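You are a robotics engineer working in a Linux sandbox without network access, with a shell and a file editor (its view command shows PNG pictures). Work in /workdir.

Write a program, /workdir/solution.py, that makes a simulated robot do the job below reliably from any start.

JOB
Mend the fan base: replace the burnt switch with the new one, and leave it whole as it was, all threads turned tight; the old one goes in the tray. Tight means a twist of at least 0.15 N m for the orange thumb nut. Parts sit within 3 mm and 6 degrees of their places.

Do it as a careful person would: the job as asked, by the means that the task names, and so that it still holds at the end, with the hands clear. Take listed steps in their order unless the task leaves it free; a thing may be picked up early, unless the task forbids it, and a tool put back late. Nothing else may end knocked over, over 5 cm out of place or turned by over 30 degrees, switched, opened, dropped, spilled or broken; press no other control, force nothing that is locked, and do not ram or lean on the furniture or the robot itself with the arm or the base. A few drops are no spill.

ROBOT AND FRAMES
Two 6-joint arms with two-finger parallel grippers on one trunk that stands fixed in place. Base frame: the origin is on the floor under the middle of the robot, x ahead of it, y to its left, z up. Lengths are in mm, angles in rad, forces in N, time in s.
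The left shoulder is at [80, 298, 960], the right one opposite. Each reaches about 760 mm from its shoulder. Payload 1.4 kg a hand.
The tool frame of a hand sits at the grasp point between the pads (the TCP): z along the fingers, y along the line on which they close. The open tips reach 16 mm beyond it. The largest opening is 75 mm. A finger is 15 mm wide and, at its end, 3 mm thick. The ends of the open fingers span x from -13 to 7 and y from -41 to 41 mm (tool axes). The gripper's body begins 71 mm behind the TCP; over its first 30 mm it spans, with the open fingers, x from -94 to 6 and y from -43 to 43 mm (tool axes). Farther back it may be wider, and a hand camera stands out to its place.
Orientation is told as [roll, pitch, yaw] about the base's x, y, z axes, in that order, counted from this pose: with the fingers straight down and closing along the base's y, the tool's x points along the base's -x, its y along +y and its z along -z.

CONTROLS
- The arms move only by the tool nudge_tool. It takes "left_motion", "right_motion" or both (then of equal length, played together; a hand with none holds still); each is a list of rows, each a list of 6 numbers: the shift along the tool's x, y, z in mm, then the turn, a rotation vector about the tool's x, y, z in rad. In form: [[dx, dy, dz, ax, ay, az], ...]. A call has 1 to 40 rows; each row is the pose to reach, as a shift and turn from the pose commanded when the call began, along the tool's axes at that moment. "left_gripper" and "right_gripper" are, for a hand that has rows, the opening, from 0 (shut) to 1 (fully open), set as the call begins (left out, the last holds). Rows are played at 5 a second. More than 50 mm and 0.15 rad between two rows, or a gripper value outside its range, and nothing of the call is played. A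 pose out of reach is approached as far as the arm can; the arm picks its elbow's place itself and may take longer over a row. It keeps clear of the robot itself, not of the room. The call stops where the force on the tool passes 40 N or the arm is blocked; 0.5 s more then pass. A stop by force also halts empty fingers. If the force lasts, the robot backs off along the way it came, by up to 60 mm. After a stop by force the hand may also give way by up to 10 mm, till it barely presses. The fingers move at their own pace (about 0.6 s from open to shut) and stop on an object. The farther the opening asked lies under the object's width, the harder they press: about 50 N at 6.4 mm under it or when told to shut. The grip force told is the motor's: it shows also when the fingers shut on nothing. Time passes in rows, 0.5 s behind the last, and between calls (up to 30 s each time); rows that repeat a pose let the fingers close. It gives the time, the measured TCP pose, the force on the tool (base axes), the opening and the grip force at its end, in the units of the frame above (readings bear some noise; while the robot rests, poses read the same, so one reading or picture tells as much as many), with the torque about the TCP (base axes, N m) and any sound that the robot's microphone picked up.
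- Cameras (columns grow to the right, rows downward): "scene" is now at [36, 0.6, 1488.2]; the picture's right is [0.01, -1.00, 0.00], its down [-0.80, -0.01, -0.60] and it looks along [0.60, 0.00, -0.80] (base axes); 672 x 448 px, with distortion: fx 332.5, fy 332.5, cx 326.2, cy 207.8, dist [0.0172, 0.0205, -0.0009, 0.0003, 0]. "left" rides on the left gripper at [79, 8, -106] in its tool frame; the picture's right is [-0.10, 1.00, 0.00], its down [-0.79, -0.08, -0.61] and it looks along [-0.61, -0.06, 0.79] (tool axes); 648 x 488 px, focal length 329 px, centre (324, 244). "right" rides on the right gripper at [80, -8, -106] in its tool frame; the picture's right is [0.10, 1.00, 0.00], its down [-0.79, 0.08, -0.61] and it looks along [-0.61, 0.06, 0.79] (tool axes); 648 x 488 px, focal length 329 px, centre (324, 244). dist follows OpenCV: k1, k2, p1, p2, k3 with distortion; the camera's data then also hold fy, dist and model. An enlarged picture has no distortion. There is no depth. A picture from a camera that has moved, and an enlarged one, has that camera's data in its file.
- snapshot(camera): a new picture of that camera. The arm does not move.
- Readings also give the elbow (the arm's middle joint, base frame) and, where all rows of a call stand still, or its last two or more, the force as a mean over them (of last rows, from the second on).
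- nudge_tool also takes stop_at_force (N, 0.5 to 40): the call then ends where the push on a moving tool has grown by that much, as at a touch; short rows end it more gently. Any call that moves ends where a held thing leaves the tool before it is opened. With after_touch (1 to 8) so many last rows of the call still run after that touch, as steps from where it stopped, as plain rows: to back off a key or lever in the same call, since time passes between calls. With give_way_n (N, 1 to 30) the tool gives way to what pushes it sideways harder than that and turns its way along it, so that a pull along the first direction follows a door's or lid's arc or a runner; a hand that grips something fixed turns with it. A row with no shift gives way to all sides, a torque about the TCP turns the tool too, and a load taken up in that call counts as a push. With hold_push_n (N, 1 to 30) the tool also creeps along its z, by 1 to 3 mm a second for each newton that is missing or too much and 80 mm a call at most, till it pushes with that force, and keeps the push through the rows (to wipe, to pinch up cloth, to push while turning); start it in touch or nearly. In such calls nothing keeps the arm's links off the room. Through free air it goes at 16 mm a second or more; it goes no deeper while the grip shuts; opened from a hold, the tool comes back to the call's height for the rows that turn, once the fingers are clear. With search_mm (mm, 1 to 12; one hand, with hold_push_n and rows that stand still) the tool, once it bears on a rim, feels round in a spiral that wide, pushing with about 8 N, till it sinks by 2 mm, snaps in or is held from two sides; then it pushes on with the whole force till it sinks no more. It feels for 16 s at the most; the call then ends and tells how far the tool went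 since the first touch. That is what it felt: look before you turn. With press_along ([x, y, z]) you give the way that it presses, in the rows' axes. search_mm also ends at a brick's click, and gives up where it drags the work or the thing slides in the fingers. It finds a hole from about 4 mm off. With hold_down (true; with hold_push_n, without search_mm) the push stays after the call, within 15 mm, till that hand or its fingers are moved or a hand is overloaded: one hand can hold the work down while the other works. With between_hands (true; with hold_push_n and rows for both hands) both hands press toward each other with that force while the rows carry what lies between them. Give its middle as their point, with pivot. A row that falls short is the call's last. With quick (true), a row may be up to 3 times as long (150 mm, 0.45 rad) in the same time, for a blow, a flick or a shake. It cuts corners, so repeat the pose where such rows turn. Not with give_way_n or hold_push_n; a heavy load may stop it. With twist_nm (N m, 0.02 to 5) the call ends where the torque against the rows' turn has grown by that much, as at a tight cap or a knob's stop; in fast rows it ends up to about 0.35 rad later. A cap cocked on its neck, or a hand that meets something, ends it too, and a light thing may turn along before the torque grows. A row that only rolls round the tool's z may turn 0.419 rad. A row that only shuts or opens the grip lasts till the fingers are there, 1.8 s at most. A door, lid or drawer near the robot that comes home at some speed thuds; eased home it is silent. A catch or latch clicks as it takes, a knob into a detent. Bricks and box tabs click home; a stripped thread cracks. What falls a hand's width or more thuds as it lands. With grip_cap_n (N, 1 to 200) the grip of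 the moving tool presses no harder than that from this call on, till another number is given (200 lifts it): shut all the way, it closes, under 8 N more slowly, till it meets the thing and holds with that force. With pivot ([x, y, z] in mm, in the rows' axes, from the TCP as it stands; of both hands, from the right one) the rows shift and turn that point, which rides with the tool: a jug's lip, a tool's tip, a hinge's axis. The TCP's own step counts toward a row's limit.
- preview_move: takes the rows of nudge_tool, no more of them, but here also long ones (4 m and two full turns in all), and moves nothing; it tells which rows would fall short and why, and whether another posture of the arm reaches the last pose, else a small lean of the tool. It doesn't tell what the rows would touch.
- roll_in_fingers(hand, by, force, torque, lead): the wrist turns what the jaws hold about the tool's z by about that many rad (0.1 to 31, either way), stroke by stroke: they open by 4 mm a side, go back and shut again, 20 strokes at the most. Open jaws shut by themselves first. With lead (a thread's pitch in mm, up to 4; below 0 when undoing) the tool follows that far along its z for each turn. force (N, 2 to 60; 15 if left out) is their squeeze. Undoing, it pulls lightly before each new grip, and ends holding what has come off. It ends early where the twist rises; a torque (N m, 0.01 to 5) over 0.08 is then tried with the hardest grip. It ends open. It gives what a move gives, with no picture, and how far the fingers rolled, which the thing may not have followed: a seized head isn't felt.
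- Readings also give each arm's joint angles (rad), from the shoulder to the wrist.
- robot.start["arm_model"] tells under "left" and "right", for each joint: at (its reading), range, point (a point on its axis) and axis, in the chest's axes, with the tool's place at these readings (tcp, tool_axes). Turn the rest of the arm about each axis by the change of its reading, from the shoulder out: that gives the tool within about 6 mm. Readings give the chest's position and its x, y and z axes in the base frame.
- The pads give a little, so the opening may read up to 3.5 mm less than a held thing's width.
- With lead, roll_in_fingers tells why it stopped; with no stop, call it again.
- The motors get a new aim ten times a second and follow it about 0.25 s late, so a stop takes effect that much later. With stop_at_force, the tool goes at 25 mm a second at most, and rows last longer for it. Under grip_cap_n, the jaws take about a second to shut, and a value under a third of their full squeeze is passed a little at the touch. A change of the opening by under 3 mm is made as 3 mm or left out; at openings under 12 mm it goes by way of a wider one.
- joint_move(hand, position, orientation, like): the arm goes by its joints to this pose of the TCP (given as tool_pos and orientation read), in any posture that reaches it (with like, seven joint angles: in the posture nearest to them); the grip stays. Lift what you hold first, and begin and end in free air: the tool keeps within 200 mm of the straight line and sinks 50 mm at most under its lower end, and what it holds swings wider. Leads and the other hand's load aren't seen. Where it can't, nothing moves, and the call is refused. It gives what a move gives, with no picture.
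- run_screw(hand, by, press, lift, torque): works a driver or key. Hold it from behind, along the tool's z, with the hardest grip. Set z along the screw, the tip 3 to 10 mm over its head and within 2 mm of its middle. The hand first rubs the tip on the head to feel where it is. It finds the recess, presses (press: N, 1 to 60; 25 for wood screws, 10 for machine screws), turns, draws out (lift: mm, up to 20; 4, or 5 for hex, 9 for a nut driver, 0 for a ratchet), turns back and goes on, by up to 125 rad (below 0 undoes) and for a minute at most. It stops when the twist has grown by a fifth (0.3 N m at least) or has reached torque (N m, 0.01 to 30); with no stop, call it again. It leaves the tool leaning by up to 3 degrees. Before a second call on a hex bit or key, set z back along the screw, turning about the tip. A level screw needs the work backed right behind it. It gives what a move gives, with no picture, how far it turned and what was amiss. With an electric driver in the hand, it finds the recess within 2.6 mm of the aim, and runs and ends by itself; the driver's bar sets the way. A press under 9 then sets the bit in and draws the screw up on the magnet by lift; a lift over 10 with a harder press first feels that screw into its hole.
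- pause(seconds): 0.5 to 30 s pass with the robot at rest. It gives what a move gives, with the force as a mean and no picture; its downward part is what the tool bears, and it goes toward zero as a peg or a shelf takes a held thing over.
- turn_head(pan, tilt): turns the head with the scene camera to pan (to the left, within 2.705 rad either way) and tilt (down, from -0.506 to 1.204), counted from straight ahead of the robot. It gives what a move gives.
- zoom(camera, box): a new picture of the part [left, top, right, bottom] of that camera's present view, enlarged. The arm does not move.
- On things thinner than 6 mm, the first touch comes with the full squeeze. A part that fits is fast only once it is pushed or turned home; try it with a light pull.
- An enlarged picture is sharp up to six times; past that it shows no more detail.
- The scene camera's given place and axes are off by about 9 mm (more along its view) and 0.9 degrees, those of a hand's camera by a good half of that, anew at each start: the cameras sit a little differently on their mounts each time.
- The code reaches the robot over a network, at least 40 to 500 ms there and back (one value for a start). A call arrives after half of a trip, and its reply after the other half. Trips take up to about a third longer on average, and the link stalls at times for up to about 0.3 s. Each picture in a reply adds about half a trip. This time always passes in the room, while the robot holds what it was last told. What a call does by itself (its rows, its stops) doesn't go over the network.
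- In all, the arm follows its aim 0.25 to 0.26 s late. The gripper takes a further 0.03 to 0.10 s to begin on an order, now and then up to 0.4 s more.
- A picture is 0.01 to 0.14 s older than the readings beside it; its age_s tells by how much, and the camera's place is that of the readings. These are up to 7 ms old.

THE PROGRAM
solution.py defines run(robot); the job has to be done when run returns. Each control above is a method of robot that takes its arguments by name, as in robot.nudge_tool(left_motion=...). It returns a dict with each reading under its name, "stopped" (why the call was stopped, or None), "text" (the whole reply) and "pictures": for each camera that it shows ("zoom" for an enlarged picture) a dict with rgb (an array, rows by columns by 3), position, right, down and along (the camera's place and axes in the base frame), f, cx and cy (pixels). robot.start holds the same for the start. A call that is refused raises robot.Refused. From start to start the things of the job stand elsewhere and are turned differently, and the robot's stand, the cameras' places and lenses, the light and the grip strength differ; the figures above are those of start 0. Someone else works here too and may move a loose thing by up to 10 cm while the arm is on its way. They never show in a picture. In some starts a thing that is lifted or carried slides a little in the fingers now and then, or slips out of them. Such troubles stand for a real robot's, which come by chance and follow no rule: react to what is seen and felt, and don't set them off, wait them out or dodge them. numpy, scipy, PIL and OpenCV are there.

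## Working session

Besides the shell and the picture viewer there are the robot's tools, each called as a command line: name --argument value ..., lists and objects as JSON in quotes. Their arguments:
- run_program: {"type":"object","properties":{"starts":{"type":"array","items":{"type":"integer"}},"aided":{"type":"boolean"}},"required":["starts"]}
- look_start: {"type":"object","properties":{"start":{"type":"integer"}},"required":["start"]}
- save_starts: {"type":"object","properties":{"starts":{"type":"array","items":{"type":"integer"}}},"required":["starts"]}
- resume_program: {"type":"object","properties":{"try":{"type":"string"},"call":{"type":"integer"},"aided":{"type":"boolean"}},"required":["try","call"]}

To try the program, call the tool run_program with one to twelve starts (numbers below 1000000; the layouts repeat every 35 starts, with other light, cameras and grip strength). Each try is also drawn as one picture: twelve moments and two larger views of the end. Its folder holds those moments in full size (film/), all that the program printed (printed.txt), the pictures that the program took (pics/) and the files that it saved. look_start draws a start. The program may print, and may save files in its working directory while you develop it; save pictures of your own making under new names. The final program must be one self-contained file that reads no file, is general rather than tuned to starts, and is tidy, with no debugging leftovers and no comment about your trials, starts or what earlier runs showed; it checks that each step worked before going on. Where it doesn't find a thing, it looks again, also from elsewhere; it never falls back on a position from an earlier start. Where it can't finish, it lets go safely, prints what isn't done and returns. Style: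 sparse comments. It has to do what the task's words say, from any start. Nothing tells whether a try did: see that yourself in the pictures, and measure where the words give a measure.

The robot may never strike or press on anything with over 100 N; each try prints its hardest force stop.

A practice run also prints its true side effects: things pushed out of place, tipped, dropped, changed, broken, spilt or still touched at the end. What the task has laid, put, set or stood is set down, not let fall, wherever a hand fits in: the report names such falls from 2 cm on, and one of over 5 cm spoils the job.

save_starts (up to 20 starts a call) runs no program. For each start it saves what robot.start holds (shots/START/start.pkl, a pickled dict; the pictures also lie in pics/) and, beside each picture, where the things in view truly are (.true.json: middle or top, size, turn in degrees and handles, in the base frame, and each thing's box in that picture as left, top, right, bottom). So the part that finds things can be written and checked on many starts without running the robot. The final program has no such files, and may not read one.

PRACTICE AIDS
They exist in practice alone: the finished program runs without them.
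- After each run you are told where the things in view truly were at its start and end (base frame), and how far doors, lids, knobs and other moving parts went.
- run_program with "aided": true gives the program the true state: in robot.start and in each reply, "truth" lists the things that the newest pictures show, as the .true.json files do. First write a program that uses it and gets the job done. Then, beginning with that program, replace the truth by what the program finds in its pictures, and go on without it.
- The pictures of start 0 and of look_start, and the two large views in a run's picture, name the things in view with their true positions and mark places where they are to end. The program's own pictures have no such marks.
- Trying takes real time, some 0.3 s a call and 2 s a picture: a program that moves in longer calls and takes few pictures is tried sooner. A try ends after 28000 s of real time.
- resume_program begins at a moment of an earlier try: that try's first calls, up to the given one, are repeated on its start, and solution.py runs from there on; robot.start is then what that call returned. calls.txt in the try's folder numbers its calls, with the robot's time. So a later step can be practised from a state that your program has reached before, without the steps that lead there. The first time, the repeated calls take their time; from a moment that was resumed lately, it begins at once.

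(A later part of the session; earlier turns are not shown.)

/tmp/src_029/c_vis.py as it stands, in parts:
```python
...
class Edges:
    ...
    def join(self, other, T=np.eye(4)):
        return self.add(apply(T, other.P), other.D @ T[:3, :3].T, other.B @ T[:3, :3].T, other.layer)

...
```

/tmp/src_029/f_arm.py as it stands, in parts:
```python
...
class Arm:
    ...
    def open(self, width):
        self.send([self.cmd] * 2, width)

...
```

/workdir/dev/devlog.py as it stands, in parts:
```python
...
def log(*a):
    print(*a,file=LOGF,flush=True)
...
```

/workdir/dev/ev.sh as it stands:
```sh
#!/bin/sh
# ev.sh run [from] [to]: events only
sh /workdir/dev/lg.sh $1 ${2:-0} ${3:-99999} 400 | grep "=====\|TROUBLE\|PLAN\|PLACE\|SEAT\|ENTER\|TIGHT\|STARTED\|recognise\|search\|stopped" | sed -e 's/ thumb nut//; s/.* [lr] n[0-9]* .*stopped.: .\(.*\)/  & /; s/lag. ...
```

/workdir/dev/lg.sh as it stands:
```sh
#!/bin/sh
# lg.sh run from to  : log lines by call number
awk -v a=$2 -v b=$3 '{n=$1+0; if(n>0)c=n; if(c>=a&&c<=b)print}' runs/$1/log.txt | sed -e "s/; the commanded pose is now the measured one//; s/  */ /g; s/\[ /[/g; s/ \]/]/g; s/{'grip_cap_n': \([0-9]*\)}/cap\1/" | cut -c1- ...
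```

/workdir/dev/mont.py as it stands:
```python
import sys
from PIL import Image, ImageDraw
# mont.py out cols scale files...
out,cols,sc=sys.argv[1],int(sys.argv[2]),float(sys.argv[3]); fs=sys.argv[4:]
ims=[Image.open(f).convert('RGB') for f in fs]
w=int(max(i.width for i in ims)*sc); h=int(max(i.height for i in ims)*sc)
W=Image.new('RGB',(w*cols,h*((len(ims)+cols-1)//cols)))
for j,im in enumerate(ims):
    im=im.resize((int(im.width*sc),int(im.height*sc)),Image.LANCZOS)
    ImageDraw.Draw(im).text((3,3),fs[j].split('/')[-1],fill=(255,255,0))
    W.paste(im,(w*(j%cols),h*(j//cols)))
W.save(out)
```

```bash
cd /workdir && sh dev/ev.sh 029_start59 720 9999 150 | head -40; echo; sh dev/ev.sh 029_start35 700 9999 150; sh dev/ev.sh 029_start40 320 370 150
```

```text
 738 ENTER cover [-1.2 1.7 85.3] tilt 1.0 yaw 0.2 5.311540614457044
 746 TROUBLE the cover is not where it was
 755 recognise cover 0.58 0.81 [33.3 16.8 88.8] tilt 4.7 yaw -178.7 TRUE [34. 17. 110.] t5 err [0.5 0.7 -2.7]
 755 PLAN cover from [33.3 16.8 88.8] tilt 4.7 yaw 1.3 left width 37 59 roll -4 lean 43 cost 3.79 stops
 775 PLACE cover [0. 0. 80.] tilt 0.0 yaw 0.0 True
 815 ENTER cover [1.3 -1.1 99.5] tilt 1.0 yaw -0.7 19.51770944778491
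 842 ENTER cover [-0.5 -3. 93.8] tilt 0.6 yaw -0.8 13.829834816903599
 874 ENTER cover [-1.6 -0.6 82.7] tilt 0.9 yaw 0.1 2.6770081779458224
 881 SEAT cover [0.4 1.3 81.2] tilt 0.2 yaw -0.1
===== 9 screw on the near
 881 PLAN near from [-22.6 191.2 -0.5] tilt 0.0 yaw 119.6 left width 25.5 39.5 roll 0 lean -10 cost 0.1 
 901 PLACE near [-56. 68. 80.] tilt 0.0 yaw -176.0 True
 918 ENTER near [-55.7 67.1 88.] tilt 4.0 yaw -176.3 7.974247163975178
 933 ENTER near [-55.5 67.1 87.5] tilt 2.4 yaw -176.7 7.479995402105601
 936 STARTED [-56.8 65.6 87.6] tilt 3.0 yaw 138.5
 941 SEAT near [-54.5 69.5 87.2] tilt 10.9 yaw 0.6
 941 PLAN near from [-54.5 69.5 87.2] tilt 10.9 yaw 0.6 left width 25.5 39.5 roll -8 lean -7 cost 0.18 
 944 PLAN near from [-56.4 67.2 88.6] tilt 2.4 yaw 2.5 left width 25.5 39.5 roll 0 lean -13 cost 0.1 
 947 PLAN near from [-54.1 71. 87.3] tilt 17.1 yaw 1.2 left width 25.5 39.5 roll -8 lean -5 cost 0.22 
 950 PLAN near from [-56.4 67.1 88.7] tilt 2.4 yaw 0.3 left width 25.5 39.5 roll 0 lean -18 cost 0.15 
 959 PLAN near from [-55.9 69.6 89.] tilt 11.6 yaw 4.4 left width 25.5 39.5 roll -3 lean -9 cost 0.15 
 962 PLAN near from [-56.1 67. 89.5] tilt 2.6 yaw 4.7 left width 25.5 39.5 roll 2 lean 14 cost 0.11 
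   982 1509 l n1 [-59.3 68.9 126.6] ST 'stopped in row 1 (left hand): the held thing left the tool', 'stopped in row 1 (left hand)': 'the held thing l
 983 TROUBLE the left arm: stopped in row 1 (left hand): the held thing left the tool
 987 PLAN near from [-58.8 69.4 89.2] tilt 0.7 yaw 8.2 left width 25.5 39.5 roll 1 lean -10 cost 0.11 
  1010 1541 l n1 [-52.1 69.9 130.1] ST 'stopped in row 1 (left hand): the held thing left the tool', 'stopped in row 1 (left hand)': 'the held thing l
1011 TROUBLE the left arm: stopped in row 1 (left hand): the held thing left the tool
1016 PLAN near from [-57. 67. 89.4] tilt 0.2 yaw 9.0 left width 25.5 39.5 roll 0 lean -15 cost 0.15 
  1043 1579 l n1 [-55.4 70.5 126.5] ST 'stopped in row 1 (left hand): the held thing left the tool', 'stopped in row 1 (left hand)': 'the held thing l
1044 TROUBLE the left arm: stopped in row 1 (left hand): the held thing left the tool
1049 PLAN near from [-55.7 66.7 89.3] tilt 0.7 yaw 11.0 left width 25.5 39.5 roll -1 lean 15 cost 0.16 
  1077 1617 l n1 [-58. 62.4 125.9] ST 'stopped in row 1 (left hand): the held thing left the tool', 'stopped in row 1 (left hand)': 'the held thing le
1078 TROUBLE the left arm: stopped in row 1 (left hand): the held thing left the tool
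1083 PLAN near from [-58.2 66.3 88.6] tilt 0.3 yaw 12.7 left width 25.5 39.5 roll 0 lean -20 cost 0.19 
  1107 1656 l n1 [-56.1 62.7 129.6] ST 'stopped in row 1 (left hand): the held thing left the tool', 'stopped in row 1 (left hand)': 'the held thing l
1108 TROUBLE the left arm: stopped in row 1 (left hand): the held thing left the tool
1112 PLAN near from [-55.5 68.3 88.5] tilt 0.9 yaw 12.9 left width 25.5 39.5 roll -1 lean 19 cost 0.31 
  1140 1695 l n1 [-53.2 75.3 126.4] ST 'stopped in row 1 (left hand): the held thing left the tool', 'stopped in row 1 (left hand)': 'the held thing l
1141 TROUBLE the left arm: stopped in row 1 (left hand): the held thing left the tool
1145 PLAN near from [-56.4 71.4 88.9] tilt 0.5 yaw 14.6 left width 25.5 39.5 roll 0 lean 25 cost 0.23 

   726 1410 l n24 g0 [-58.6 65.8 100.] ST 'stopped in row 8 (left hand): the torque grew by the amount asked', 'stopped in row 8 (left hand)': 'the to
 734 TROUBLE the left arm: out of reach
 741 recognise near 0.87 0.8 [-57.6 66.2 82.] tilt 0.3 yaw -43.0 TRUE [-56. 68. 88.] t0 err [-1.6 -1.8 1.2]
   752 1455 l n22 g0 [-58.1 64.8 98.2] ST 'stopped in row 5 (left hand): the torque grew by the amount asked', 'stopped in row 5 (left hand)': 'the to
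 763 TIGHT 0.03729206204367931
 766 SEAT near [-56.5 67.9 80.3] tilt 0.7 yaw 0.8
===== 10 screw on the far
 766 PLAN far from [-141.1 69.8 -0.5] tilt 0.0 yaw 58.0 left width 25.5 39.5 roll 0 lean 30 cost 0.71 
 786 PLACE far [56. -68. 80.] tilt 0.0 yaw 136.0 True
 810 ENTER far [57.9 -69.2 85.3] tilt 2.2 yaw 135.5 5.273882135899498
 813 STARTED [58.4 -70.5 84.4] tilt 2.5 yaw 89.5
 821 SEAT far [54.4 -68.2 85.9] tilt 0.2 yaw 1.0
   889 1760 l n10 g0 [48.4 -66.5 97.4] ST 'stopped in row 7 (left hand): the torque grew by the amount asked', 'stopped in row 7 (left hand)': 'the to
   929 1850 l n10 g0 [50.1 -67.4 98.8] ST 'stopped in row 6 (left hand): the torque grew by the amount asked', 'stopped in row 6 (left hand)': 'the to
 941 TIGHT -0.24722222222223142
 945 TROUBLE the far is not where it was
 951 recognise far -0.07 0.24 
 955 recognise far 0.83 1.0 [50.7 -70.3 88.1] tilt 2.3 yaw -146.3 TRUE [56. -68. 88.] t0 err [-5.5 -2.2 7.2]
   964 1907 l n9 g0 [51.9 -67.1 98.4] ST 'stopped in row 5 (left hand): the torque grew by the amount asked', 'stopped in row 5 (left hand)': 'the tor
 981 TROUBLE the left arm: out of reach
 991 recognise far 0.83 1.0 [50.8 -70.4 88.] tilt 2.3 yaw -146.2 TRUE [56. -68. 88.] t0 err [-5.4 -2.2 7.2]
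  1000 1966 l n8 g0 [52.1 -66.5 101.1] ST 'stopped in row 6 (left hand): the torque grew by the amount asked', 'stopped in row 6 (left hand)': 'the to
1014 TROUBLE the left arm: out of reach
1025 recognise far 0.83 1.0 [51. -70.3 87.8] tilt 2.0 yaw -131.9 TRUE [56. -68. 88.] t0 err [-5.2 -2.2 7.]
  1036 2025 l n7 g0 [51. -66.7 97.9] ST 'stopped in row 5 (left hand): the torque grew by the amount asked', 'stopped in row 5 (left hand)': 'the torq
1049 TROUBLE the left arm: out of reach
1059 recognise far 0.83 1.0 [50.6 -70.3 88.3] tilt 1.9 yaw -132.1 TRUE [56. -68. 88.] t0 err [-5.6 -2.2 7.4]
  1068 2079 l n11 g0 [51.6 -70. 101.] ST 'stopped in row 5 (left hand): the torque grew by the amount asked', 'stopped in row 5 (left hand)': 'the tor
1081 TIGHT 1.6832011526354513
1084 SEAT far [55.8 -68.5 80.3] tilt 0.4 yaw 0.5
 324 recognise new switch 0.67 0.74 [-47.1 -251. 8.8] tilt 89.8 yaw -101.7 TRUE [-50.9 -256. 8.] t90 err [-1.9 -0.1 0.8]
 324 PLAN new switch from [-47. -250.9 8.2] tilt 90.0 yaw -101.5 right width 23.3 31.299999999999997 roll 0 lean -10 cost 16.7 stops
 335 recognise new switch 0.59 0.05 
 336 recognise new switch 0.73 0.34 [-231.9 -49.3 34.1] tilt 159.0 yaw -75.2 TRUE [-50.9 -256. 8.] t90 err [-182.7 210.4 19.7]
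 336 PLAN new switch from [-231.9 -49.3 34.1] tilt 159.0 yaw -75.2 right width 34.0 48.0 roll 20 lean 43 cost 20.36 stops
 340 TROUBLE the new switch is not where it was
 351 recognise new switch 0.76 0.75 [-44. -249.4 2.8] tilt 90.3 yaw -101.8 TRUE [-50.9 -256. 8.] t90 err [1.2 1.5 -5.2]
 354 recognise new switch 0.77 0.77 [-53.3 -248.1 1.] tilt 6.3 yaw -101.6 TRUE [-50.9 -256. 8.] t90 err [-3.7 1.5 -3.1]
 354 PLAN new switch from [-53.3 -248.6 7.1] tilt 0.0 yaw -101.6 right width 16.0 30.0 roll 0 lean -15 cost 3.98 
 356 TROUBLE the right arm: out of reach
 360 PLAN new switch from [-53.3 -248.6 7.1] tilt 0.0 yaw -101.6 right width 16.0 30.0 roll 0 lean -15 cost 5.48 
 365 recognise new switch 0.65 0.93 [-45. -250.1 6.7] tilt 93.2 yaw -102.5 TRUE [-50.9 -256. 8.] t90 err [0.1 0.9 -1.5]
 365 PLAN new switch from [-45.1 -250.4 8.2] tilt 90.0 yaw -102.7 right width 23.3 31.299999999999997 roll 0 lean -15 cost 18.0 stops
```

```bash
cd /workdir; a=$(grep -n "===== 4" runs/029_start37/log.txt | cut -d: -f1); sed -n "$a,\$p" runs/029_start37/log.txt | head -75 | sed -e "s/  */ /g; s/\[ /[/g; s/ \]/]/g; s/M \[[^]]*\]//; s/lag \(\[[^]]*\]\) \[[^]]*\]/lag\1/" | cut -c1-150 | awk 'NR<4||NR>14'
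```

```text
===== 4 take out the battery
 295 PLAN battery from [0. 0. 63.] tilt 0.0 yaw 0.0 left width 24 46 roll 0 lean 0 cost 2.81 
 296 613 l n30 g46 [-3.4 -3.5 159.1] lag[-3.4 -2.5 1.9] F [-2.4 1.1 -0.7]  w 45.6 
 308 623 l n1 [-0.1 -0.8 97.] lag[-3.9 0.8 5.1] F [0. 0.3 0.4]  w 45.6 
 309 625 l n2 g0 [-0.6 -1.1 93.7] lag[-4.4 0.5 1.8] F [-0.8 0.2 0.1]  w 23.8 {'grip_cap_n': 40} 
 310 626 l n1 [0.2 -2. 95.9] lag[-3.6 -0.4 -1.] F [-2.6 1.2 -2.1]  w 23.8 
 311 626 l n1 [0.6 -2.4 98.3] lag[-3.3 -0.8 -1.6] F [-1.2 0.5 -4.1]  w 23.8 
 312 627 l n1 [0.9 -1.9 100.3] lag[-3. -0.2 -2.6] F [-0.9 0. -4.9]  w 23.8 
 313 629 l n5 [1.5 -3.1 127.9] lag[-2.3 -1.5 -4.] F [0.2 -0.1 -3.5]  w 23.8 
 314 measure battery 0.47 110 change [-2. -0.1 -0.2] [0.2 -1.9 0.4] TRUE [1. -1. 67.] t0 err [1. -3.2 55.]
 314 likeness 0.36
 314 PLACE battery [-168.3 -77.1 3.] tilt 0.0 yaw -0.6 True
 315 634 l n20 [-172.6 -78.6 59.7] lag[-4.3 -2.4 1.1] F [-0. -0.4 -2.2]  w 23.8 
 316 sight fan base 0.93 66 change [1.1 3.3 -2.2] [0.23 0.13 0.13]
 317 measure battery 0.43 105 change [-0.1 -0. 0.3] [-0.1 1.3 0.1] 
 317 likeness 0.24
 318 636 l n2 [-170.2 -77.5 53.7] lag[-2. -1.3 2.8] F [0.2 -0.3 -1.4]  w 23.8 
 319 637 l n1 [-169.1 -77.2 50.2] lag[-2.3 -2. 2.4] F [-0.4 0. -2.]  w 23.8 
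 320 638 l n1 [-169.6 -76.5 45.8] lag[-3.4 -2. 2.5] F [-0.7 -1.1 -1.7]  w 23.8 
 321 638 l n1 [-168.4 -76. 42.2] lag[-3.1 -1.7 2.6] F [0.7 0.2 -1.7]  w 23.8 
 322 639 l n1 [-168.1 -76.5 40.] lag[-2.9 -2.2 2.4] F [-0.2 0.7 -0.8]  w 23.8 
 323 640 l n1 [-168.3 -76.1 38.3] lag[-3. -1.9 2.7] F [-1. -0.8 -2.1]  w 23.8 
 324 641 l n1 [-168.1 -75.9 36.1] lag[-2.8 -1.7 2.5] F [0.6 0.2 -1.8]  w 23.8 
 325 642 l n1 [-168.4 -76. 34.7] lag[-3.1 -1.7 3.1] F [0.3 0.3 -1.9]  w 23.8 
 326 643 l n1 [-167.9 -75.8 31.4] lag[-2.7 -1.4 1.8] F [-1.4 0.3 -2.]  w 23.8 
 327 644 l n1 [-168. -76.3 30.3] lag[-2.6 -1.7 2.7] F [0. 0.9 1.2]  w 23.8 
 328 644 l n1 [-168.1 -76.4 29.9] lag[-2.6 -1.9 4.3] F [-0.4 0.6 5.5]  w 23.8 
 329 645 l n1 [-168.1 -76.5 30.4] lag[-2.5 -2.3 2.5] F [-0.7 0.3 2.2]  w 23.8 
 330 647 l n2 g46 [-168.9 -75. 29.8] lag[-3.3 -0.8 1.9] F [0.5 -0.4 0.4]  w 45.6 
 331 649 l n8 [-169.7 -73.7 81.2] lag[-3.4 -0.3 -0.4] F [-0.7 -0.7 -1.9]  w 45.6 
 332 sight fan base 1.0 105 change [-0.8 -0.5 -0.3] [-0.02 0.01 -0.24]
 333 sight battery 0.38 116 change [-0.5 0.1 1.5] [-0.04 -0.12 -0.17]
 333 likeness 0.38
CHECKPOINT 5 call 333
===== 5 put the burnt switch in the tray
 333 PLAN burnt switch from [-0. -4. 39.] tilt 0.0 yaw -90.0 left width 16.0 30.0 roll 0 lean 30 cost 1.6 
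 334 654 l n18 g30 [-4.7 3.1 97.9] lag[-4.6 1.8 2.3] F [-2.8 0.8 -0.]  w 29.6 
 335 sight fan base 0.73 261 change [0.3 1. 2.3] [0.04 -0.12 0.17]
 336 656 l n2 [-6.1 2.7 86.2] lag[-6.1 1.3 3.6] F [-0.9 -0.1 1.3]  w 29.6 
 337 657 l n1 [-6.3 1.5 82.4] lag[-10.5 1. 2.7] F [-4.4 1.3 2.1]  w 29.6 
 338 658 l n1 [-6. 2.2 80.2] lag[-14.7 1.8 5.3] F [-6.3 2.8 9.3]  w 29.2 
 339 658 l n1 [-6.5 1.1 78.7] lag[-18.6 1.2 9.2] F [-3.9 4.1 19.3]  w 29.2 
 340 659 l n1 [-7.2 0.9 77.4] lag[-19.2 0.8 11.5] F [-4.6 5.1 22.8]  w 29.2 
 341 660 l n1 [-7.3 1.3 77.] lag[-19.3 0.8 13.7] F [-6.5 6.4 25.3]  w 29.2 
 342 661 l n2 [-6.6 1.3 78.5] lag[-18.6 0.7 7.8] F [-3.1 3.9 17.2]  w 29.2 
 343 662 l n1 [-6.9 1. 77.9] lag[-18.9 0.2 10.2] F [-5.1 4.6 18.7]  w 29.2 
 344 663 l n1 [-6.9 1.4 77.5] lag[-18.9 0.3 11.6] F [-5.5 4. 20.7]  w 29.2 
 345 664 l n1 [-7.2 1.5 76.5] lag[-19.2 0.4 14.2] F [-7. 4.8 26.7]  w 29.2 
 346 664 l n1 [-7.3 1.4 76.4] lag[-19.3 0.4 14.6] F [-6. 6. 28.]  w 29.2 
 347 665 l n1 [-7.3 1.4 76.4] lag[-19.3 0.3 14.6] F [-5.7 5.8 28.3]  w 29.2 
 348 sight fan base 0.68 218 change [0.2 0.1 3.8] [-0.3 -0.16 0.27]
 349 667 l n2 [-8.1 1.8 77.3] lag[-20. 0.8 15.5] F [-5.4 6.9 30.8]  w 29.2 
 350 668 l n1 [-9. 1.6 75.1] lag[-21. 0.8 18.] F [-6.4 8.2 34.]  w 29.2 
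 351 669 l n1 [-7.8 1. 82.1] lag[-19.7 0.3 29.7] F [-3.5 3.4 13.8]  w 29.6 {'stopped': 'stopped in row 1 (left hand): the force on the tool passed its
 352 TROUBLE the left arm: stopped in row 1 (left hand): the force on the tool passed its limit at 41 N (the readings are from after the stop); the co
 353 671 l n2 g40 [-11.9 1.3 84.6] lag[-4.1 0.4 2.4] F [0. 1.1 7.3]  w 39.4 {'stops so far': '1, the hardest at 41 N'}
 354 672 l n1 [-11.5 1.2 85.6] lag[-3.7 0.3 -1.6] F [-2.4 0.5 0.5]  w 39.8 {'stops so far': '1, the hardest at 41 N'}
 355 673 l n1 [-11.1 1.6 87.] lag[-3.3 0.7 -3.2] F [0.1 0.5 -0.7]  w 39.8 {'stops so far': '1, the hardest at 41 N'}
 356 674 l n1 [-10.6 0.4 89.7] lag[-2.8 -0.5 -3.5] F [-0.1 0.4 -2.2]  w 39.8 {'stops so far': '1, the hardest at 41 N'}
 357 674 l n1 [-9.9 0.2 92.6] lag[-2.1 -0.8 -3.5] F [-0.2 0.1 -2.1]  w 39.8 {'stops so far': '1, the hardest at 41 N'}
 358 676 l n4 [-9.5 -0. 109.5] lag[0.3 -0.2 -3.2] F [0.8 -0.1 -1.7]  w 39.8 {'stops so far': '1, the hardest at 41 N'}
 358 PLAN burnt switch from [-0. -4. 39.] tilt 0.0 yaw -90.0 left width 16.0 30.0 roll 0 lean 30 cost 3.11 stops
 359 683 l n6 g30 [-1.7 0.6 97.] lag[-1.7 -0.8 1.3] F [-2.5 0.6 0.2]  w 31.6 {'stops so far': '1, the hardest at 41 N'}
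 360 sight fan base 0.64 219 change [0.3 0.4 -3.9] [0.2 0.21 -0.1]
```

```bash
cd /workdir && ls runs/029_start37/ov | awk -F_ '$1>285 && $1<345' | tr '\n' ' '
```

```text
0295_sight.jpg 0297_sight.jpg 0302_sight.jpg 0314_measure.jpg 0316_sight.jpg 0317_measure.jpg 0332_sight.jpg 0333_sight.jpg 0335_sight.jpg 
```

```bash
cd /workdir && python dev/mont.py dev/a.png 3 0.8 runs/029_start37/ov/0302_sight.jpg runs/029_start37/ov/0314_measure.jpg runs/029_start37/ov/0333_sight.jpg runs/029_start37/ov/0335_sight.jpg $(ls runs/029_start36/ov/*measure* | sed -n 7,8p); for r in runs/029_start*; do grep "measure battery\|sight battery" $r/log.txt | awk '{printf "%s/%s ", $4,$5}'; echo; done
```

```text
0.63/143 0.49/110 0.64/188 0.63/204 0.61/179 0.48/110 0.66/150 0.7/158 0.67/150 0.73/166 0.69/194 
0.64/156 0.57/140 0.63/190 0.68/209 0.67/201 0.56/136 0.61/147 0.59/142 0.61/170 
0.47/110 0.43/105 0.38/116 
0.46/133 0.62/179 0.65/171 0.57/152 0.54/149 0.61/176 0.49/142 0.49/142 0.56/143 
0.57/129 0.57/128 0.61/172 0.62/181 0.61/173 0.62/150 0.6/137 0.58/132 0.59/135 0.59/153 
0.62/139 0.56/127 0.6/177 0.62/202 0.59/174 0.61/137 0.58/137 0.6/141 0.71/197 
0.57/163 0.5/141 0.48/167 0.47/148 0.48/163 0.49/138 0.61/167 0.46/130 0.52/171 
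0.55/129 0.46/109 0.46/119 0.61/178 0.46/118 0.46/109 0.57/134 0.57/134 0.54/128 0.55/131 0.51/126 
0.61/146 0.53/127 0.59/173 0.59/179 0.56/161 0.54/127 0.59/139 0.62/144 0.6/141 0.62/145 0.61/166 
0.59/167 0.64/179 0.59/110 0.65/140 0.57/157 0.64/175 0.6/164 0.6/169 0.65/123 0.57/177 0.55/139 0.52/117 0.56/125 0.57/126 0.57/152 
```

View /workdir/dev/a.png

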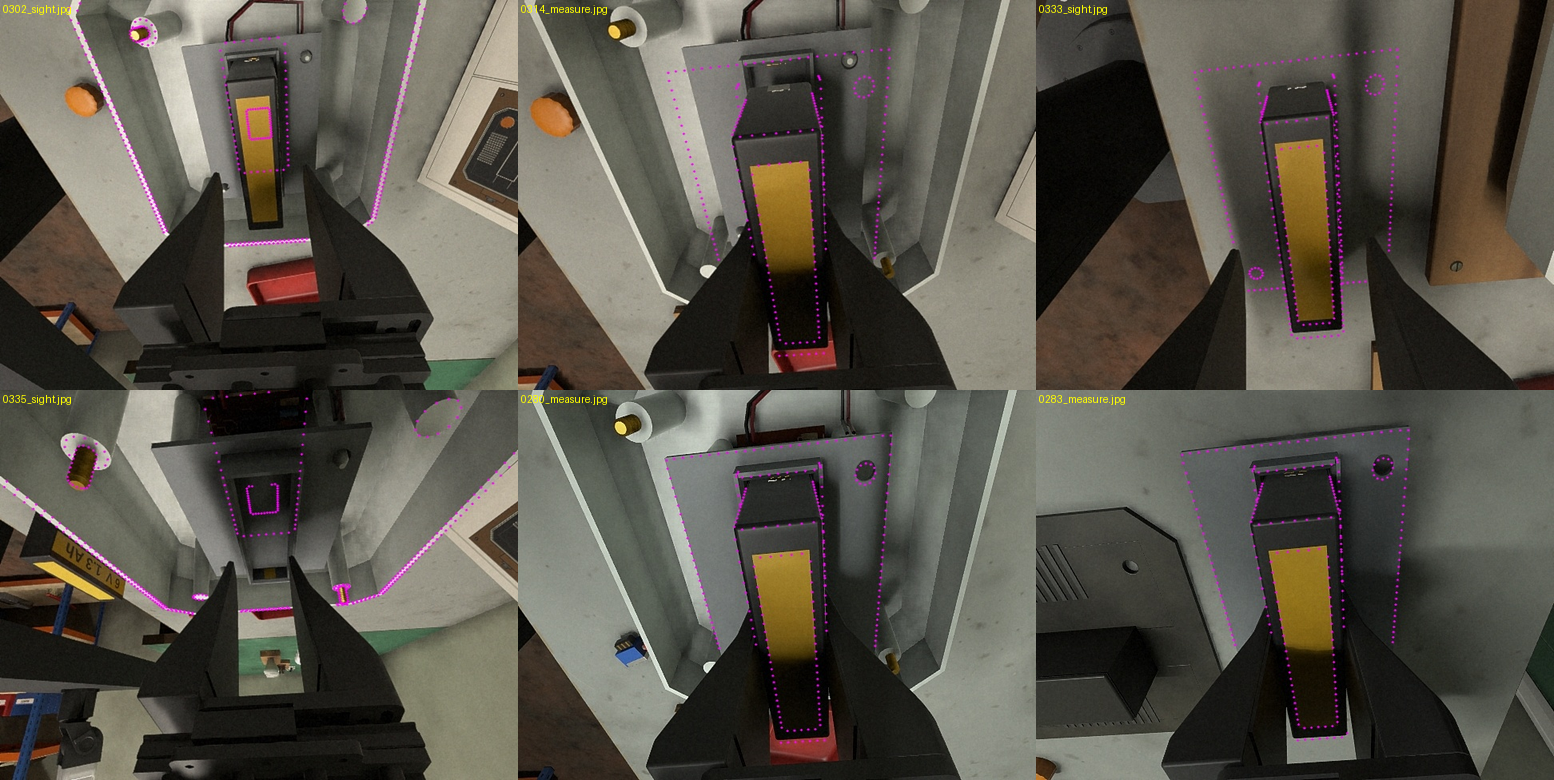

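```bash
cd /workdir && python - <<'E'
import re,glob,numpy as np
for r in sorted(glob.glob('runs/029_start*')+glob.glob('runs/023_start*')):
    out=[]; first=True
    L=open(r+'/log.txt').read().split('\n')
    for i,l in enumerate(L):
        if 'PLAN' in l: first=True
        m=re.match(r'\s*(\d+)\s+measure (\w+).*? ([\d.]+) (\d+) change \[(.*?)\] \[(.*?)\]',l)
        if m and float(m[3])>0.45:
            d=np.array(m[5].split(),float); a=np.array(m[6].split(),float)
            if (np.abs(d).max()>2.6 or np.abs(a).max()>4.5): out.append(f"{m[1]}{m[2][:3]}{'*' if first else ''}({d[0]:.0f},{d[2]:.0f},{a[1]:.0f}°)")
            first=False
        if 'TROUBLE' in l and 'left the tool' in l: out.append('DROP'+l.split()[0])
    print(r[5:],' '.join(out)[:330])
E
```

```text
023_start0 DROP470
023_start1 334bat*(-1,3,0°) 334bat(-10,9,11°)
023_start10 262cov*(-3,-1,0°) 452bur*(-3,1,-1°)
023_start2 579cov(-4,-1,-0°) 606cov(-3,-0,-0°) 648cov(3,-1,-1°) 657cov(-3,-0,-0°) 675cov(-4,-1,-0°) 702cov(-4,-0,-0°) 720cov(-4,-0,-0°) 728cov(-3,-0,0°) 746cov(2,-3,1°) 753cov(4,-2,0°) DROP1083 DROP1118 DROP1193
023_start3 
023_start4 838cov(-2,12,-0°)
023_start5 66nea*(3,2,1°)
023_start7 62nea*(-3,-2,0°)
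029_start35 594cov(1,-3,0°) 611cov(-4,-1,-0°)
029_start36 199far(-4,-4,-0°) 536cov(-3,-0,0°)
029_start37 280cov(-0,4,-1°) DROP513
029_start38 446new*(8,-1,-26°) 586bat*(1,-3,-0°)
029_start39 209cov(0,15,-4°) 570cov(-4,-1,-0°)
029_start40 225cov(-0,6,-2°)
029_start45 273far(-3,-2,-1°) 655cov(-4,-2,0°) 707cov(-4,-2,-0°) 727cov(-3,-1,-0°)
029_start46 
029_start50 173cov(0,5,-1°) 636cov(-7,-2,-1°) 673cov(3,-1,-0°) 686cov(-4,-2,-0°) 779cov(3,-0,0°) 870cov(3,-0,0°)
029_start59 558cov(-3,-1,-0°) DROP983 DROP1011 DROP1044 DROP1078 DROP1108 DROP1141 DROP1165 DROP1195
```

```bash
cd /workdir && sh dev/lg.sh 029_start59 690 750 175 | sed -e "s/M \[[^]]*\]//; s/lag \(\[[^]]*\]\) \[[^]]*\]/lag\1/" | grep -v likeness | awk '!/ n1 / || NR>34' | head -50
```

```text
 690 above cover 0.42 98 [-6.6 -1.3 95.4] tilt 1.4 yaw -0.0 was [-6.6 -0.3 95.3] tilt 1.3 yaw 0.1 TRUE [16. 6. 118.] t6 err [-22.2 -7.3 -4.1]
 691 ENTER cover [-6.8 -1.5 94.1] tilt 1.4 yaw -0.2 14.111073781327377
 692 1161 l n3 [19.8 3.9 124.9] lag[-10.2 -6.8 -2.8] F [-3.2 -2.2 -1.3]  w 36.7 
 693 1162 l n2 [21. 4.9 126.2] lag[-15.1 -8.6 -4.9] F [-3.5 -5. 0.2]  w 36.7 
 699 1169 l n2 [20.6 6.5 127.9] lag[-15.5 -12.8 -7.9] F [-3.4 -4. -2.6]  w 36.7 
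 705 sight fan base 0.12 10 change [-3.8 0.4 -1.7] [0.18 0.53 -0.]
 706 measure cover 0.09 15 change [1.8 0.1 1.6] [-0.2 -4.2 0.2] TRUE [17. 7. 120.] t6 err [-22. -5.4 -5.1]
 706 measure cover 0.13 21 change [2. 0. 11.8] [-0.8 2.8 -0.] TRUE [17. 7. 120.] t6 err [-22.8 -4. -16.2]
 707 above cover 0.38 88 [-7.1 -1.5 97.2] tilt 1.0 yaw -0.1 was [-5.2 0.4 97.7] tilt 1.2 yaw 0.0 TRUE [17. 7. 120.] t6 err [-23.8 -8.3 -4.3]
 708 1177 l n2 [21.9 7.4 130.6] lag[-16.1 -14. -6.2] F [-5.1 -5.2 -1.7]  w 36.7 
 714 1183 l n2 [21.5 7.1 129.1] lag[-16.5 -14.2 -7.5] F [-3.4 -4.7 -2.3]  w 36.7 
 720 sight fan base 0.04 3 change [1.8 -0.1 0.8] [-0.09 -0.25 0.01]
 721 measure cover 0.09 16 change [0.4 -0. -1.7] [0.3 -5.1 -0.2] TRUE [18. 7. 121.] t6 err [-23.6 -8.8 -2.7]
 721 measure cover 0.2 36 change [-3. 0.1 8.5] [-0. -9.8 -0.2] TRUE [18. 7. 121.] t6 err [-24.2 -13.4 -12.2]
 722 above cover 0.37 94 [-11.5 -1.4 96.8] tilt 1.3 yaw -0.2 was [-6.2 -1.6 97.3] tilt 1.7 yaw 0.2 TRUE [18. 7. 121.] t6 err [-29.3 -8.1 -5.7]
 723 1191 l n2 [24.7 8.3 131.9] lag[-18.7 -13.1 -4.2] F [-8. -5. -0.8]  w 36.7 
 724 1192 l n1 [26.7 7.9 131.] lag[-16.8 -13.5 -2.1] F [-4.6 -6. 2.4]  w 36.7 
 725 1194 l n1 [44.5 18.9 130.3] lag[0.9 -2.8 0.3] F [-0.5 -0.1 -0.8]  w 36.7 
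 726 1194 l n1 [38.1 16.2 127.7] lag[3.8 1.2 1.7] F [-2.1 1.5 -1.6]  w 36.7 
 727 1196 l n1 [33.6 12.3 126.9] lag[3.9 2. 2.1] F [-1.7 0.9 -1.1]  w 36.7 
 728 1196 l n1 [31. 9.6 125.9] lag[2.8 1.2 1.9] F [-0.3 0. -0.1]  w 36.7 
 729 sight fan base 0.0 0 change [0. -0. 0.] [0. -0. 0.]
 730 measure cover 0.09 18 change [-0.5 -0.1 -0.3] [-0.2 -5.9 -0.1] TRUE [31. 14. 121.] t5 err [-32.3 -13.4 -5.1]
 730 measure cover 0.28 54 change [1.2 0.1 13.4] [-0.7 -0.9 -0.2] TRUE [31. 14. 121.] t5 err [-33.2 -10.6 -19.6]
 731 above cover 0.38 91 [-5.9 -1.4 95.3] tilt 0.6 yaw 0.1 was [-1.4 2.7 96.5] tilt 0.7 yaw -0.4 TRUE [31. 14. 121.] t5 err [-36.9 -15.6 -7.2]
 732 1200 l n1 [32.4 13.4 123.7] lag[-0.5 1.4 0.6] F [-3.1 2. -1.4]  w 36.7 
 733 1200 l n1 [34.7 12.6 121.2] lag[-0. 0.7 0.1] F [-2.9 1.6 -1.2]  w 36.7 
 734 1202 l n1 [35. 13.1 120.2] lag[-0.5 1. 1.1] F [-3.4 1.4 0.]  w 36.7 
 735 1202 l n1 [35.2 13. 119.6] lag[-0.8 0.8 2.5] F [-3.6 2.2 3.]  w 36.7 
 736 1204 l n1 [35. 12.5 118.6] lag[-1. 0.3 3.6] F [-0.2 0.4 4.]  w 36.7 
 737 1205 l n1 [35. 13.5 115.8] lag[-1.6 1. 2.8] F [-3.2 1.5 3.9]  w 36.7 
 738 1206 l n1 [35.3 13.2 115.] lag[-1.9 0.9 4.] F [-3.3 1.6 5.4]  w 36.7 
 738 ENTER cover [-1.2 1.7 85.3] tilt 1.0 yaw 0.2 5.311540614457044
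 739 1207 l n1 [35.4 13.3 114.7] lag[-1.8 1. 5.7] F [-2. 1.4 8.1]  w 36.7 
 740 1208 l n1 [35.3 13.3 115.4] lag[-1. 0.4 3.] F [0.1 -1. 6.7]  w 36.7 
 741 1209 l n1 [35.1 13.5 115.8] lag[-1.3 1. 0.6] F [-0.7 0.2 2.8]  w 36.7 
 742 1211 l n2 g59 [34.7 13.2 116.2] lag[-1.7 0.7 1.] F [0.2 -0.1 -0.]  w 58.7 
 743 1213 l n7 [36.9 13.4 153.7] lag[1.1 1. -4.6] F [0.1 -0.7 -1.6]  w 58.7 
 744 sight fan base 0.47 137 change [0.3 0. -2.1] [0.18 0.04 -0.03]
 745 sight cover 0.46 110 change [6.2 1.4 2.3] [0.69 0.99 -0.61]
 746 sight fan base 0.46 138 change [-0.1 -0.1 -0.1] [0.06 -0.05 -0.06]
 746 TROUBLE the cover is not where it was
 747 1216 l n2 g69 [36.9 13.6 152.1] lag[0.9 1.3 -4.] F [0. 0.2 -1.3]  w 68.7 
 748 1217 l n1 [37. 12.5 157.2] lag[0.9 0.2 -3.9] F [-0.3 -0.8 -1.9]  w 68.7 
 749 1218 l n1 [36.8 13.1 160.9] lag[0.7 0.8 -3.2] F [-0.2 -0.1 -1.2]  w 68.7 
 750 1220 l n3 [37.6 13.8 177.9] lag[-0.2 1.6 -1.4] F [-1.4 1. -1.]  w 68.7 
```

```bash
cd /workdir; ls; wc -l src/*.py; cat src/j_job.py
```

```text
dev
pics
runs
shots
solution.py
src
start0
   233 src/a_geom.py
   122 src/b_kin.py
   259 src/c_vis.py
   124 src/d_body.py
   181 src/e_parts.py
   215 src/f_arm.py
   367 src/g_room.py
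   275 src/h_plan.py
   253 src/i_hands.py
   302 src/j_job.py
  2331 total


# ---------------------------------------------------------------- the job

TIGHT = 0.42  # as read; the joints' friction makes up about 0.1 N m of it
LIGHT_GRIP, HARD_GRIP = 25, 45


class Repair(Hands):
    """Takes the base apart, swaps the switches and puts it together again."""

    def insist(self, step, *things, tries=8):
        """Repeats a step until it reports that it is done."""
        troubles = []
        for _ in range(3 * tries):
            try:
                if step(*things):
                    return
            except (Trouble, self.room.robot.Refused) as trouble:
                troubles.append(trouble)
                trace('trouble', trouble)  # DEV
                self.recover()
                if len(troubles) == tries:
                    break
        raise Trouble(troubles[-1] if troubles else 'it did not come right')

    def carry(self, part, goal_for):
        """Gets a part into a hand, and gives the place to leave it at if that is its goal; else leaves it on the way."""
        plan = Plan(self.room, part, goal_for(self.room, part))
        if part.arm is None and not self.take(part, *plan.grip()):
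            return None
        target, last = plan.place()
        trace('place', part.name, target, last)  # DEV
        if last:
            return target
        self.put_down(part, target)
        return None

    def find(self, part):
        if part.lost:
            self.search(part)

    def set_aside(self, part):
        self.find(part)
        if part.arm is None and self.room.lying(part, part.pose) is not None and self.room.out_of_the_way(part):
            part.reserved = []
            return True
        target = self.carry(part, parking)
        if target is not None:
            self.put_down(part, target)
        return False

    def discard(self, part):
        self.find(part)
        if not self.room.in_tray(part):
            target = self.carry(part, tray_floor)
            if target is not None:
                self.put_down(part, target, in_tray=True)
        return self.room.in_tray(part)

    # ------------------------------------------------------------ seating

    def align(self, part, home, height, near):
        """Brings a held part to that height over its seat."""
        arm = part.arm
        for k in range(3):
            arm.aim = raised(home, height) @ inv(part.in_hand)
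            arm.settle(arm.aim, 0.75 * near)
            if not self.observe(part) or part is self.room.cover:
                self.observe_from_above(part)
            arm.aim = raised(home, height) @ inv(part.in_hand)
            miss = arm.miss(arm.aim)
            if np.linalg.norm(miss[:2]) < near and abs(miss[2]) < 3 and np.linalg.norm(miss[3:]) < (1 + near / 2) * DEG:
                return

    def pass_mouth(self, part, home, mouth, depth):
        """Lowers a part through a narrow place; if it lands on the edge, it is lifted a little and tried beside."""
        arm, nut = part.arm, part in self.room.nuts
        for aside in [(0, 0), (0, 0), (1.5, 0), (-1.5, 0), (0, 1.5), (0, -1.5)]:
            self.align(part, home @ shift(*aside), mouth + 4, 1.2)
            arm.heard = ''
            arm.aim = arm.sink(arm.aim, depth, 4 if nut else 5)
            if nut:
                arm.feel_in()
                self.observe(part)
            off = (arm.pose @ part.in_hand - home)[:3, 3]
            trace('enter', part.name, arm.pose @ part.in_hand, off[2])  # DEV
            if (off[2] < mouth - 1 and np.linalg.norm(off[:2]) < 3) if nut else off[2] < max(mouth / 2, mouth - 6):
                return True
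            arm.follow([raised(arm.pose, 9)], step=4)
        return False

    def enter(self, part, home):
        """Lowers a held part into its seat. One that does not go in is set down, to be gripped anew."""
        arm = part.arm
        self.travel(arm, raised(home, part.lift) @ inv(part.in_hand))
        if not self.observe(part):
            self.observe_from_above(part)
        for mouth, below in zip(part.mouths, part.mouths[1:] + [-20]):
            if not self.pass_mouth(part, home, mouth, mouth - below - 2):
                arm.shunned.append(arm.aim)
                arm.follow([raised(home, part.lift) @ inv(part.in_hand)], rest=1, step=8)
                self.set_aside(part)
                raise Trouble(f'the {part.name} does not go into its seat')

    def put_back(self, part):
        self.find(part)
        home = self.carry(part, in_seat)
        if home is None:
            return False
        arm = part.arm
        self.enter(part, home)
        if 'snap' not in arm.heard:
            arm.sink(arm.aim, 26, part.push)
        fast, arm.heard = part is not self.room.new or 'snap' in arm.heard, ''
        self.let_go(part)
        return self.check_seat(arm, part, home) and fast

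    def check_seat(self, arm, part, expected):
        part.pose = expected
        self.locate(arm, part, 2)
        trace('seat', part.name, part.pose)  # DEV
        self.room.note_seat(part)
        return part.seated

    # ------------------------------------------------------------ thumb nuts

    def at_nut(self, nut, tools, more=0.):
        return raised(tools, PITCH * np.clip(nut.turns, 0, THREAD) + more)

    def come_to(self, nut, arm, stroke):
        """Brings the open hand down round a nut on its stud."""
        self.use(arm)
        self.travel(arm, raised(stroke[-1], 24), nut.opening(nut.widths[0]))
        self.orient(arm)
        arm.follow(raised(stroke[::-1], 24), rest=1, turn=0.15)
        if not self.orient(arm):
            raise Trouble('the base is not to be seen')
        arm.aim = self.at_nut(nut, stroke[0])
        arm.settle(arm.aim, 1.2, 18)
        # Should the turning be broken off, the nut has to be looked at anew.
        nut.lost = True

    def turn(self, nut, arm, stroke, force, **stop):
        """Grips a nut and turns it; gives the part of the stroke that was made before the twist rose."""
        if arm.follow(self.at_nut(nut, stroke), 0, wait=1, turn=0.15, grip_cap_n=force, **stop):
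            stroke = stroke[:np.clip(np.argmin([gap(T, arm.pose)[1] for T in stroke]) + 1, 2, len(stroke) - 1)]
        nut.turns += sweep(stroke)
        self.check_grip(arm, nut, nut.widths[0])
        return stroke

    def swing_back(self, nut, arm, stroke):
        begin = self.at_nut(nut, stroke[0])
        arm.follow([*self.at_nut(nut, stroke[::-1], 3), begin], nut.opening(nut.widths[0]), wait=1, turn=0.15)
        miss = np.linalg.norm(arm.miss(begin)[:3])
        if miss > 10:
            raise Trouble(f'the fingers caught on something by the {nut.name}')
        arm.steer(begin, [0.6, 0.6, 0.6, 0, 0, 0])
        if miss > 2.5:
            arm.settle(begin, 1.5)

    def lift_off(self, nut, arm, stroke):
        """Pulls lightly at the nut at the end of a stroke, and keeps it if it comes off."""
        held = self.between_pads(arm, nut, arm.pose @ inv(stroke[-1]) @ turned(nut.home, 2 * np.pi * sweep(stroke)))
        if not arm.pull(7):
            return False
        self.hold(arm, nut, held, nut.widths[0])
        arm.shut(nut.squeeze)
        arm.follow([raised(stroke[-1], nut.lift)], rest=1, step=8)
        self.measure(nut)
        return True

    def undo(self, nut):
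        arm, stroke = stroke_for(self.room, nut)
        self.come_to(nut, arm, stroke)
        while nut.turns < 2 * THREAD:
            self.turn(nut, arm, stroke, LIGHT_GRIP if nut.turns > 0.6 else HARD_GRIP)
            if nut.turns > THREAD - 0.3 and self.lift_off(nut, arm, stroke):
                return
            self.swing_back(nut, arm, stroke)
        raise Trouble(f'the {nut.name} does not come off')

    def take_off(self, nut):
        self.find(nut)
        if nut.seated:
            self.undo(nut)
        return self.set_aside(nut)

    def start_thread(self, nut):
        """Sets a nut on its stud and gives it a first turn under a light push."""
        home = self.carry(nut, on_stud)
        if home is None:
            return
        arm = nut.arm
        self.enter(nut, home)
        pressed = arm.sink(raised(arm.pose, 2), 14, nut.push)
        stroke = about(nut, np.arange(22) * -8 * DEG)
        costs = ease(arm, self.room.terrain(), stroke @ home @ inv(nut.in_hand), nut.opening(nut.width), 18)
        stroke = stroke[:max(7, np.r_[costs > 4, True].argmax())] @ pressed
        arm.follow(stroke, turn=0.15)
        trace('started', arm.pose @ nut.in_hand)  # DEV
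        self.let_go(nut)
        if self.check_seat(arm, nut, raised(nut.home, THREAD * PITCH)):
            nut.turns = THREAD + sweep(stroke)

    def tighten(self, nut, arm, stroke):
        """Turns on slowly with a hard grip; gives whether the nut got tight."""
        arm.shut(HARD_GRIP)
        self.check_grip(arm, nut, nut.widths[0])
        stroke = about(nut, np.arange(min(20, int(-sweep(stroke) * 120))) * -3 * DEG) @ stroke[0]
        for k, T in enumerate(stroke[1:], 2):
            arm.follow([self.at_nut(nut, T)])
            if arm.torque[2] > TIGHT:
                arm.follow([self.at_nut(nut, stroke[k - 2])], nut.opening(nut.widths[0]), wait=1)
                return True
        nut.turns += sweep(stroke)
        self.swing_back(nut, arm, stroke)
        return False

    def put_on(self, nut):
        self.find(nut)
        if not nut.seated:
            self.start_thread(nut)
            return False
        arm, stroke = stroke_for(self.room, nut)
        stroke, proof = stroke[::-1], nut.turns - 1
        self.come_to(nut, arm, stroke)
        while nut.turns > -2.5:
            made = self.turn(nut, arm, stroke, LIGHT_GRIP, twist_nm=0.15)
            if nut.turns < proof:
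                proof = -np.inf
                if self.lift_off(nut, arm, made):
                    raise Trouble(f'the {nut.name} has not caught its thread')
            self.swing_back(nut, arm, made)
            if len(made) < len(stroke) and self.tighten(nut, arm, stroke):
                trace('tight', nut.turns)  # DEV
                arm.follow([raised(arm.pose, 22)], rest=1, step=8)
                nut.lost = False
                if self.check_seat(arm, nut, nut.home) and nut.turns < 2.5:
                    return True
                if nut.seated:
                    self.undo(nut)
                raise Trouble(f'the {nut.name} binds before it is down')
        raise Trouble(f'the {nut.name} does not get tight')

    # ------------------------------------------------------------ all of it

    def get_ready(self):
        room = self.room
        for arm in room.arms:
            if arm.frame is None:
                arm.calibrate(View(room.robot.start['pictures'][arm.hand]))
        for arm in sorted(room.arms, key=lambda arm: arm.pose[2, 3]):
            self.rest(arm)
        if not room.top.any():
            room.survey()
        self.search(room.new)
        for part in (room.cover, room.battery):
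            goal = parking(room, part)
            plan = Plan(room, part, goal, room.parts)
            costs = (plan.costs(part.home[None], True) + plan.costs(goal.poses)).min((1, 2)) + goal.costs
            part.reserved = placed(part.shape.solids, goal.poses[costs.argmin()])
        return True

    def withdraw(self):
        """Sets down what a hand still holds, and takes the hands away."""
        for part in self.room.parts:
            if part.arm:
                self.set_aside(part)
                return False
        for arm in self.room.arms:
            self.rest(arm)
        return True

    def steps(self):
        room = self.room
        return [('find the parts', self.get_ready),
                *[(f'take off the {nut.name}', self.take_off, nut) for nut in room.nuts],
                ('take off the cover', self.set_aside, room.cover),
                ('take out the battery', self.set_aside, room.battery),
                ('put the burnt switch in the tray', self.discard, room.burnt),
                ('fit the new switch', self.put_back, room.new),
                ('put the battery back', self.put_back, room.battery),
                ('put the cover back', self.put_back, room.cover),
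                *[(f'screw on the {nut.name}', self.put_on, nut) for nut in room.nuts]]


def run(robot):
    repair = Repair(Room(robot))
    steps = repair.steps()
    for k, (_, *step) in enumerate(steps):
        try:
            repair.insist(*step)
        except Trouble as trouble:
            print(f'Stopped: {trouble}. Not done: {"; ".join(left[0] for left in steps[k:])}.')
            break
    else:
        print('The switch is replaced and the base is whole again.')
    try:
        repair.insist(repair.withdraw, tries=3)
    except Trouble as trouble:
        print(f'The hands are not clear: {trouble}.')
```

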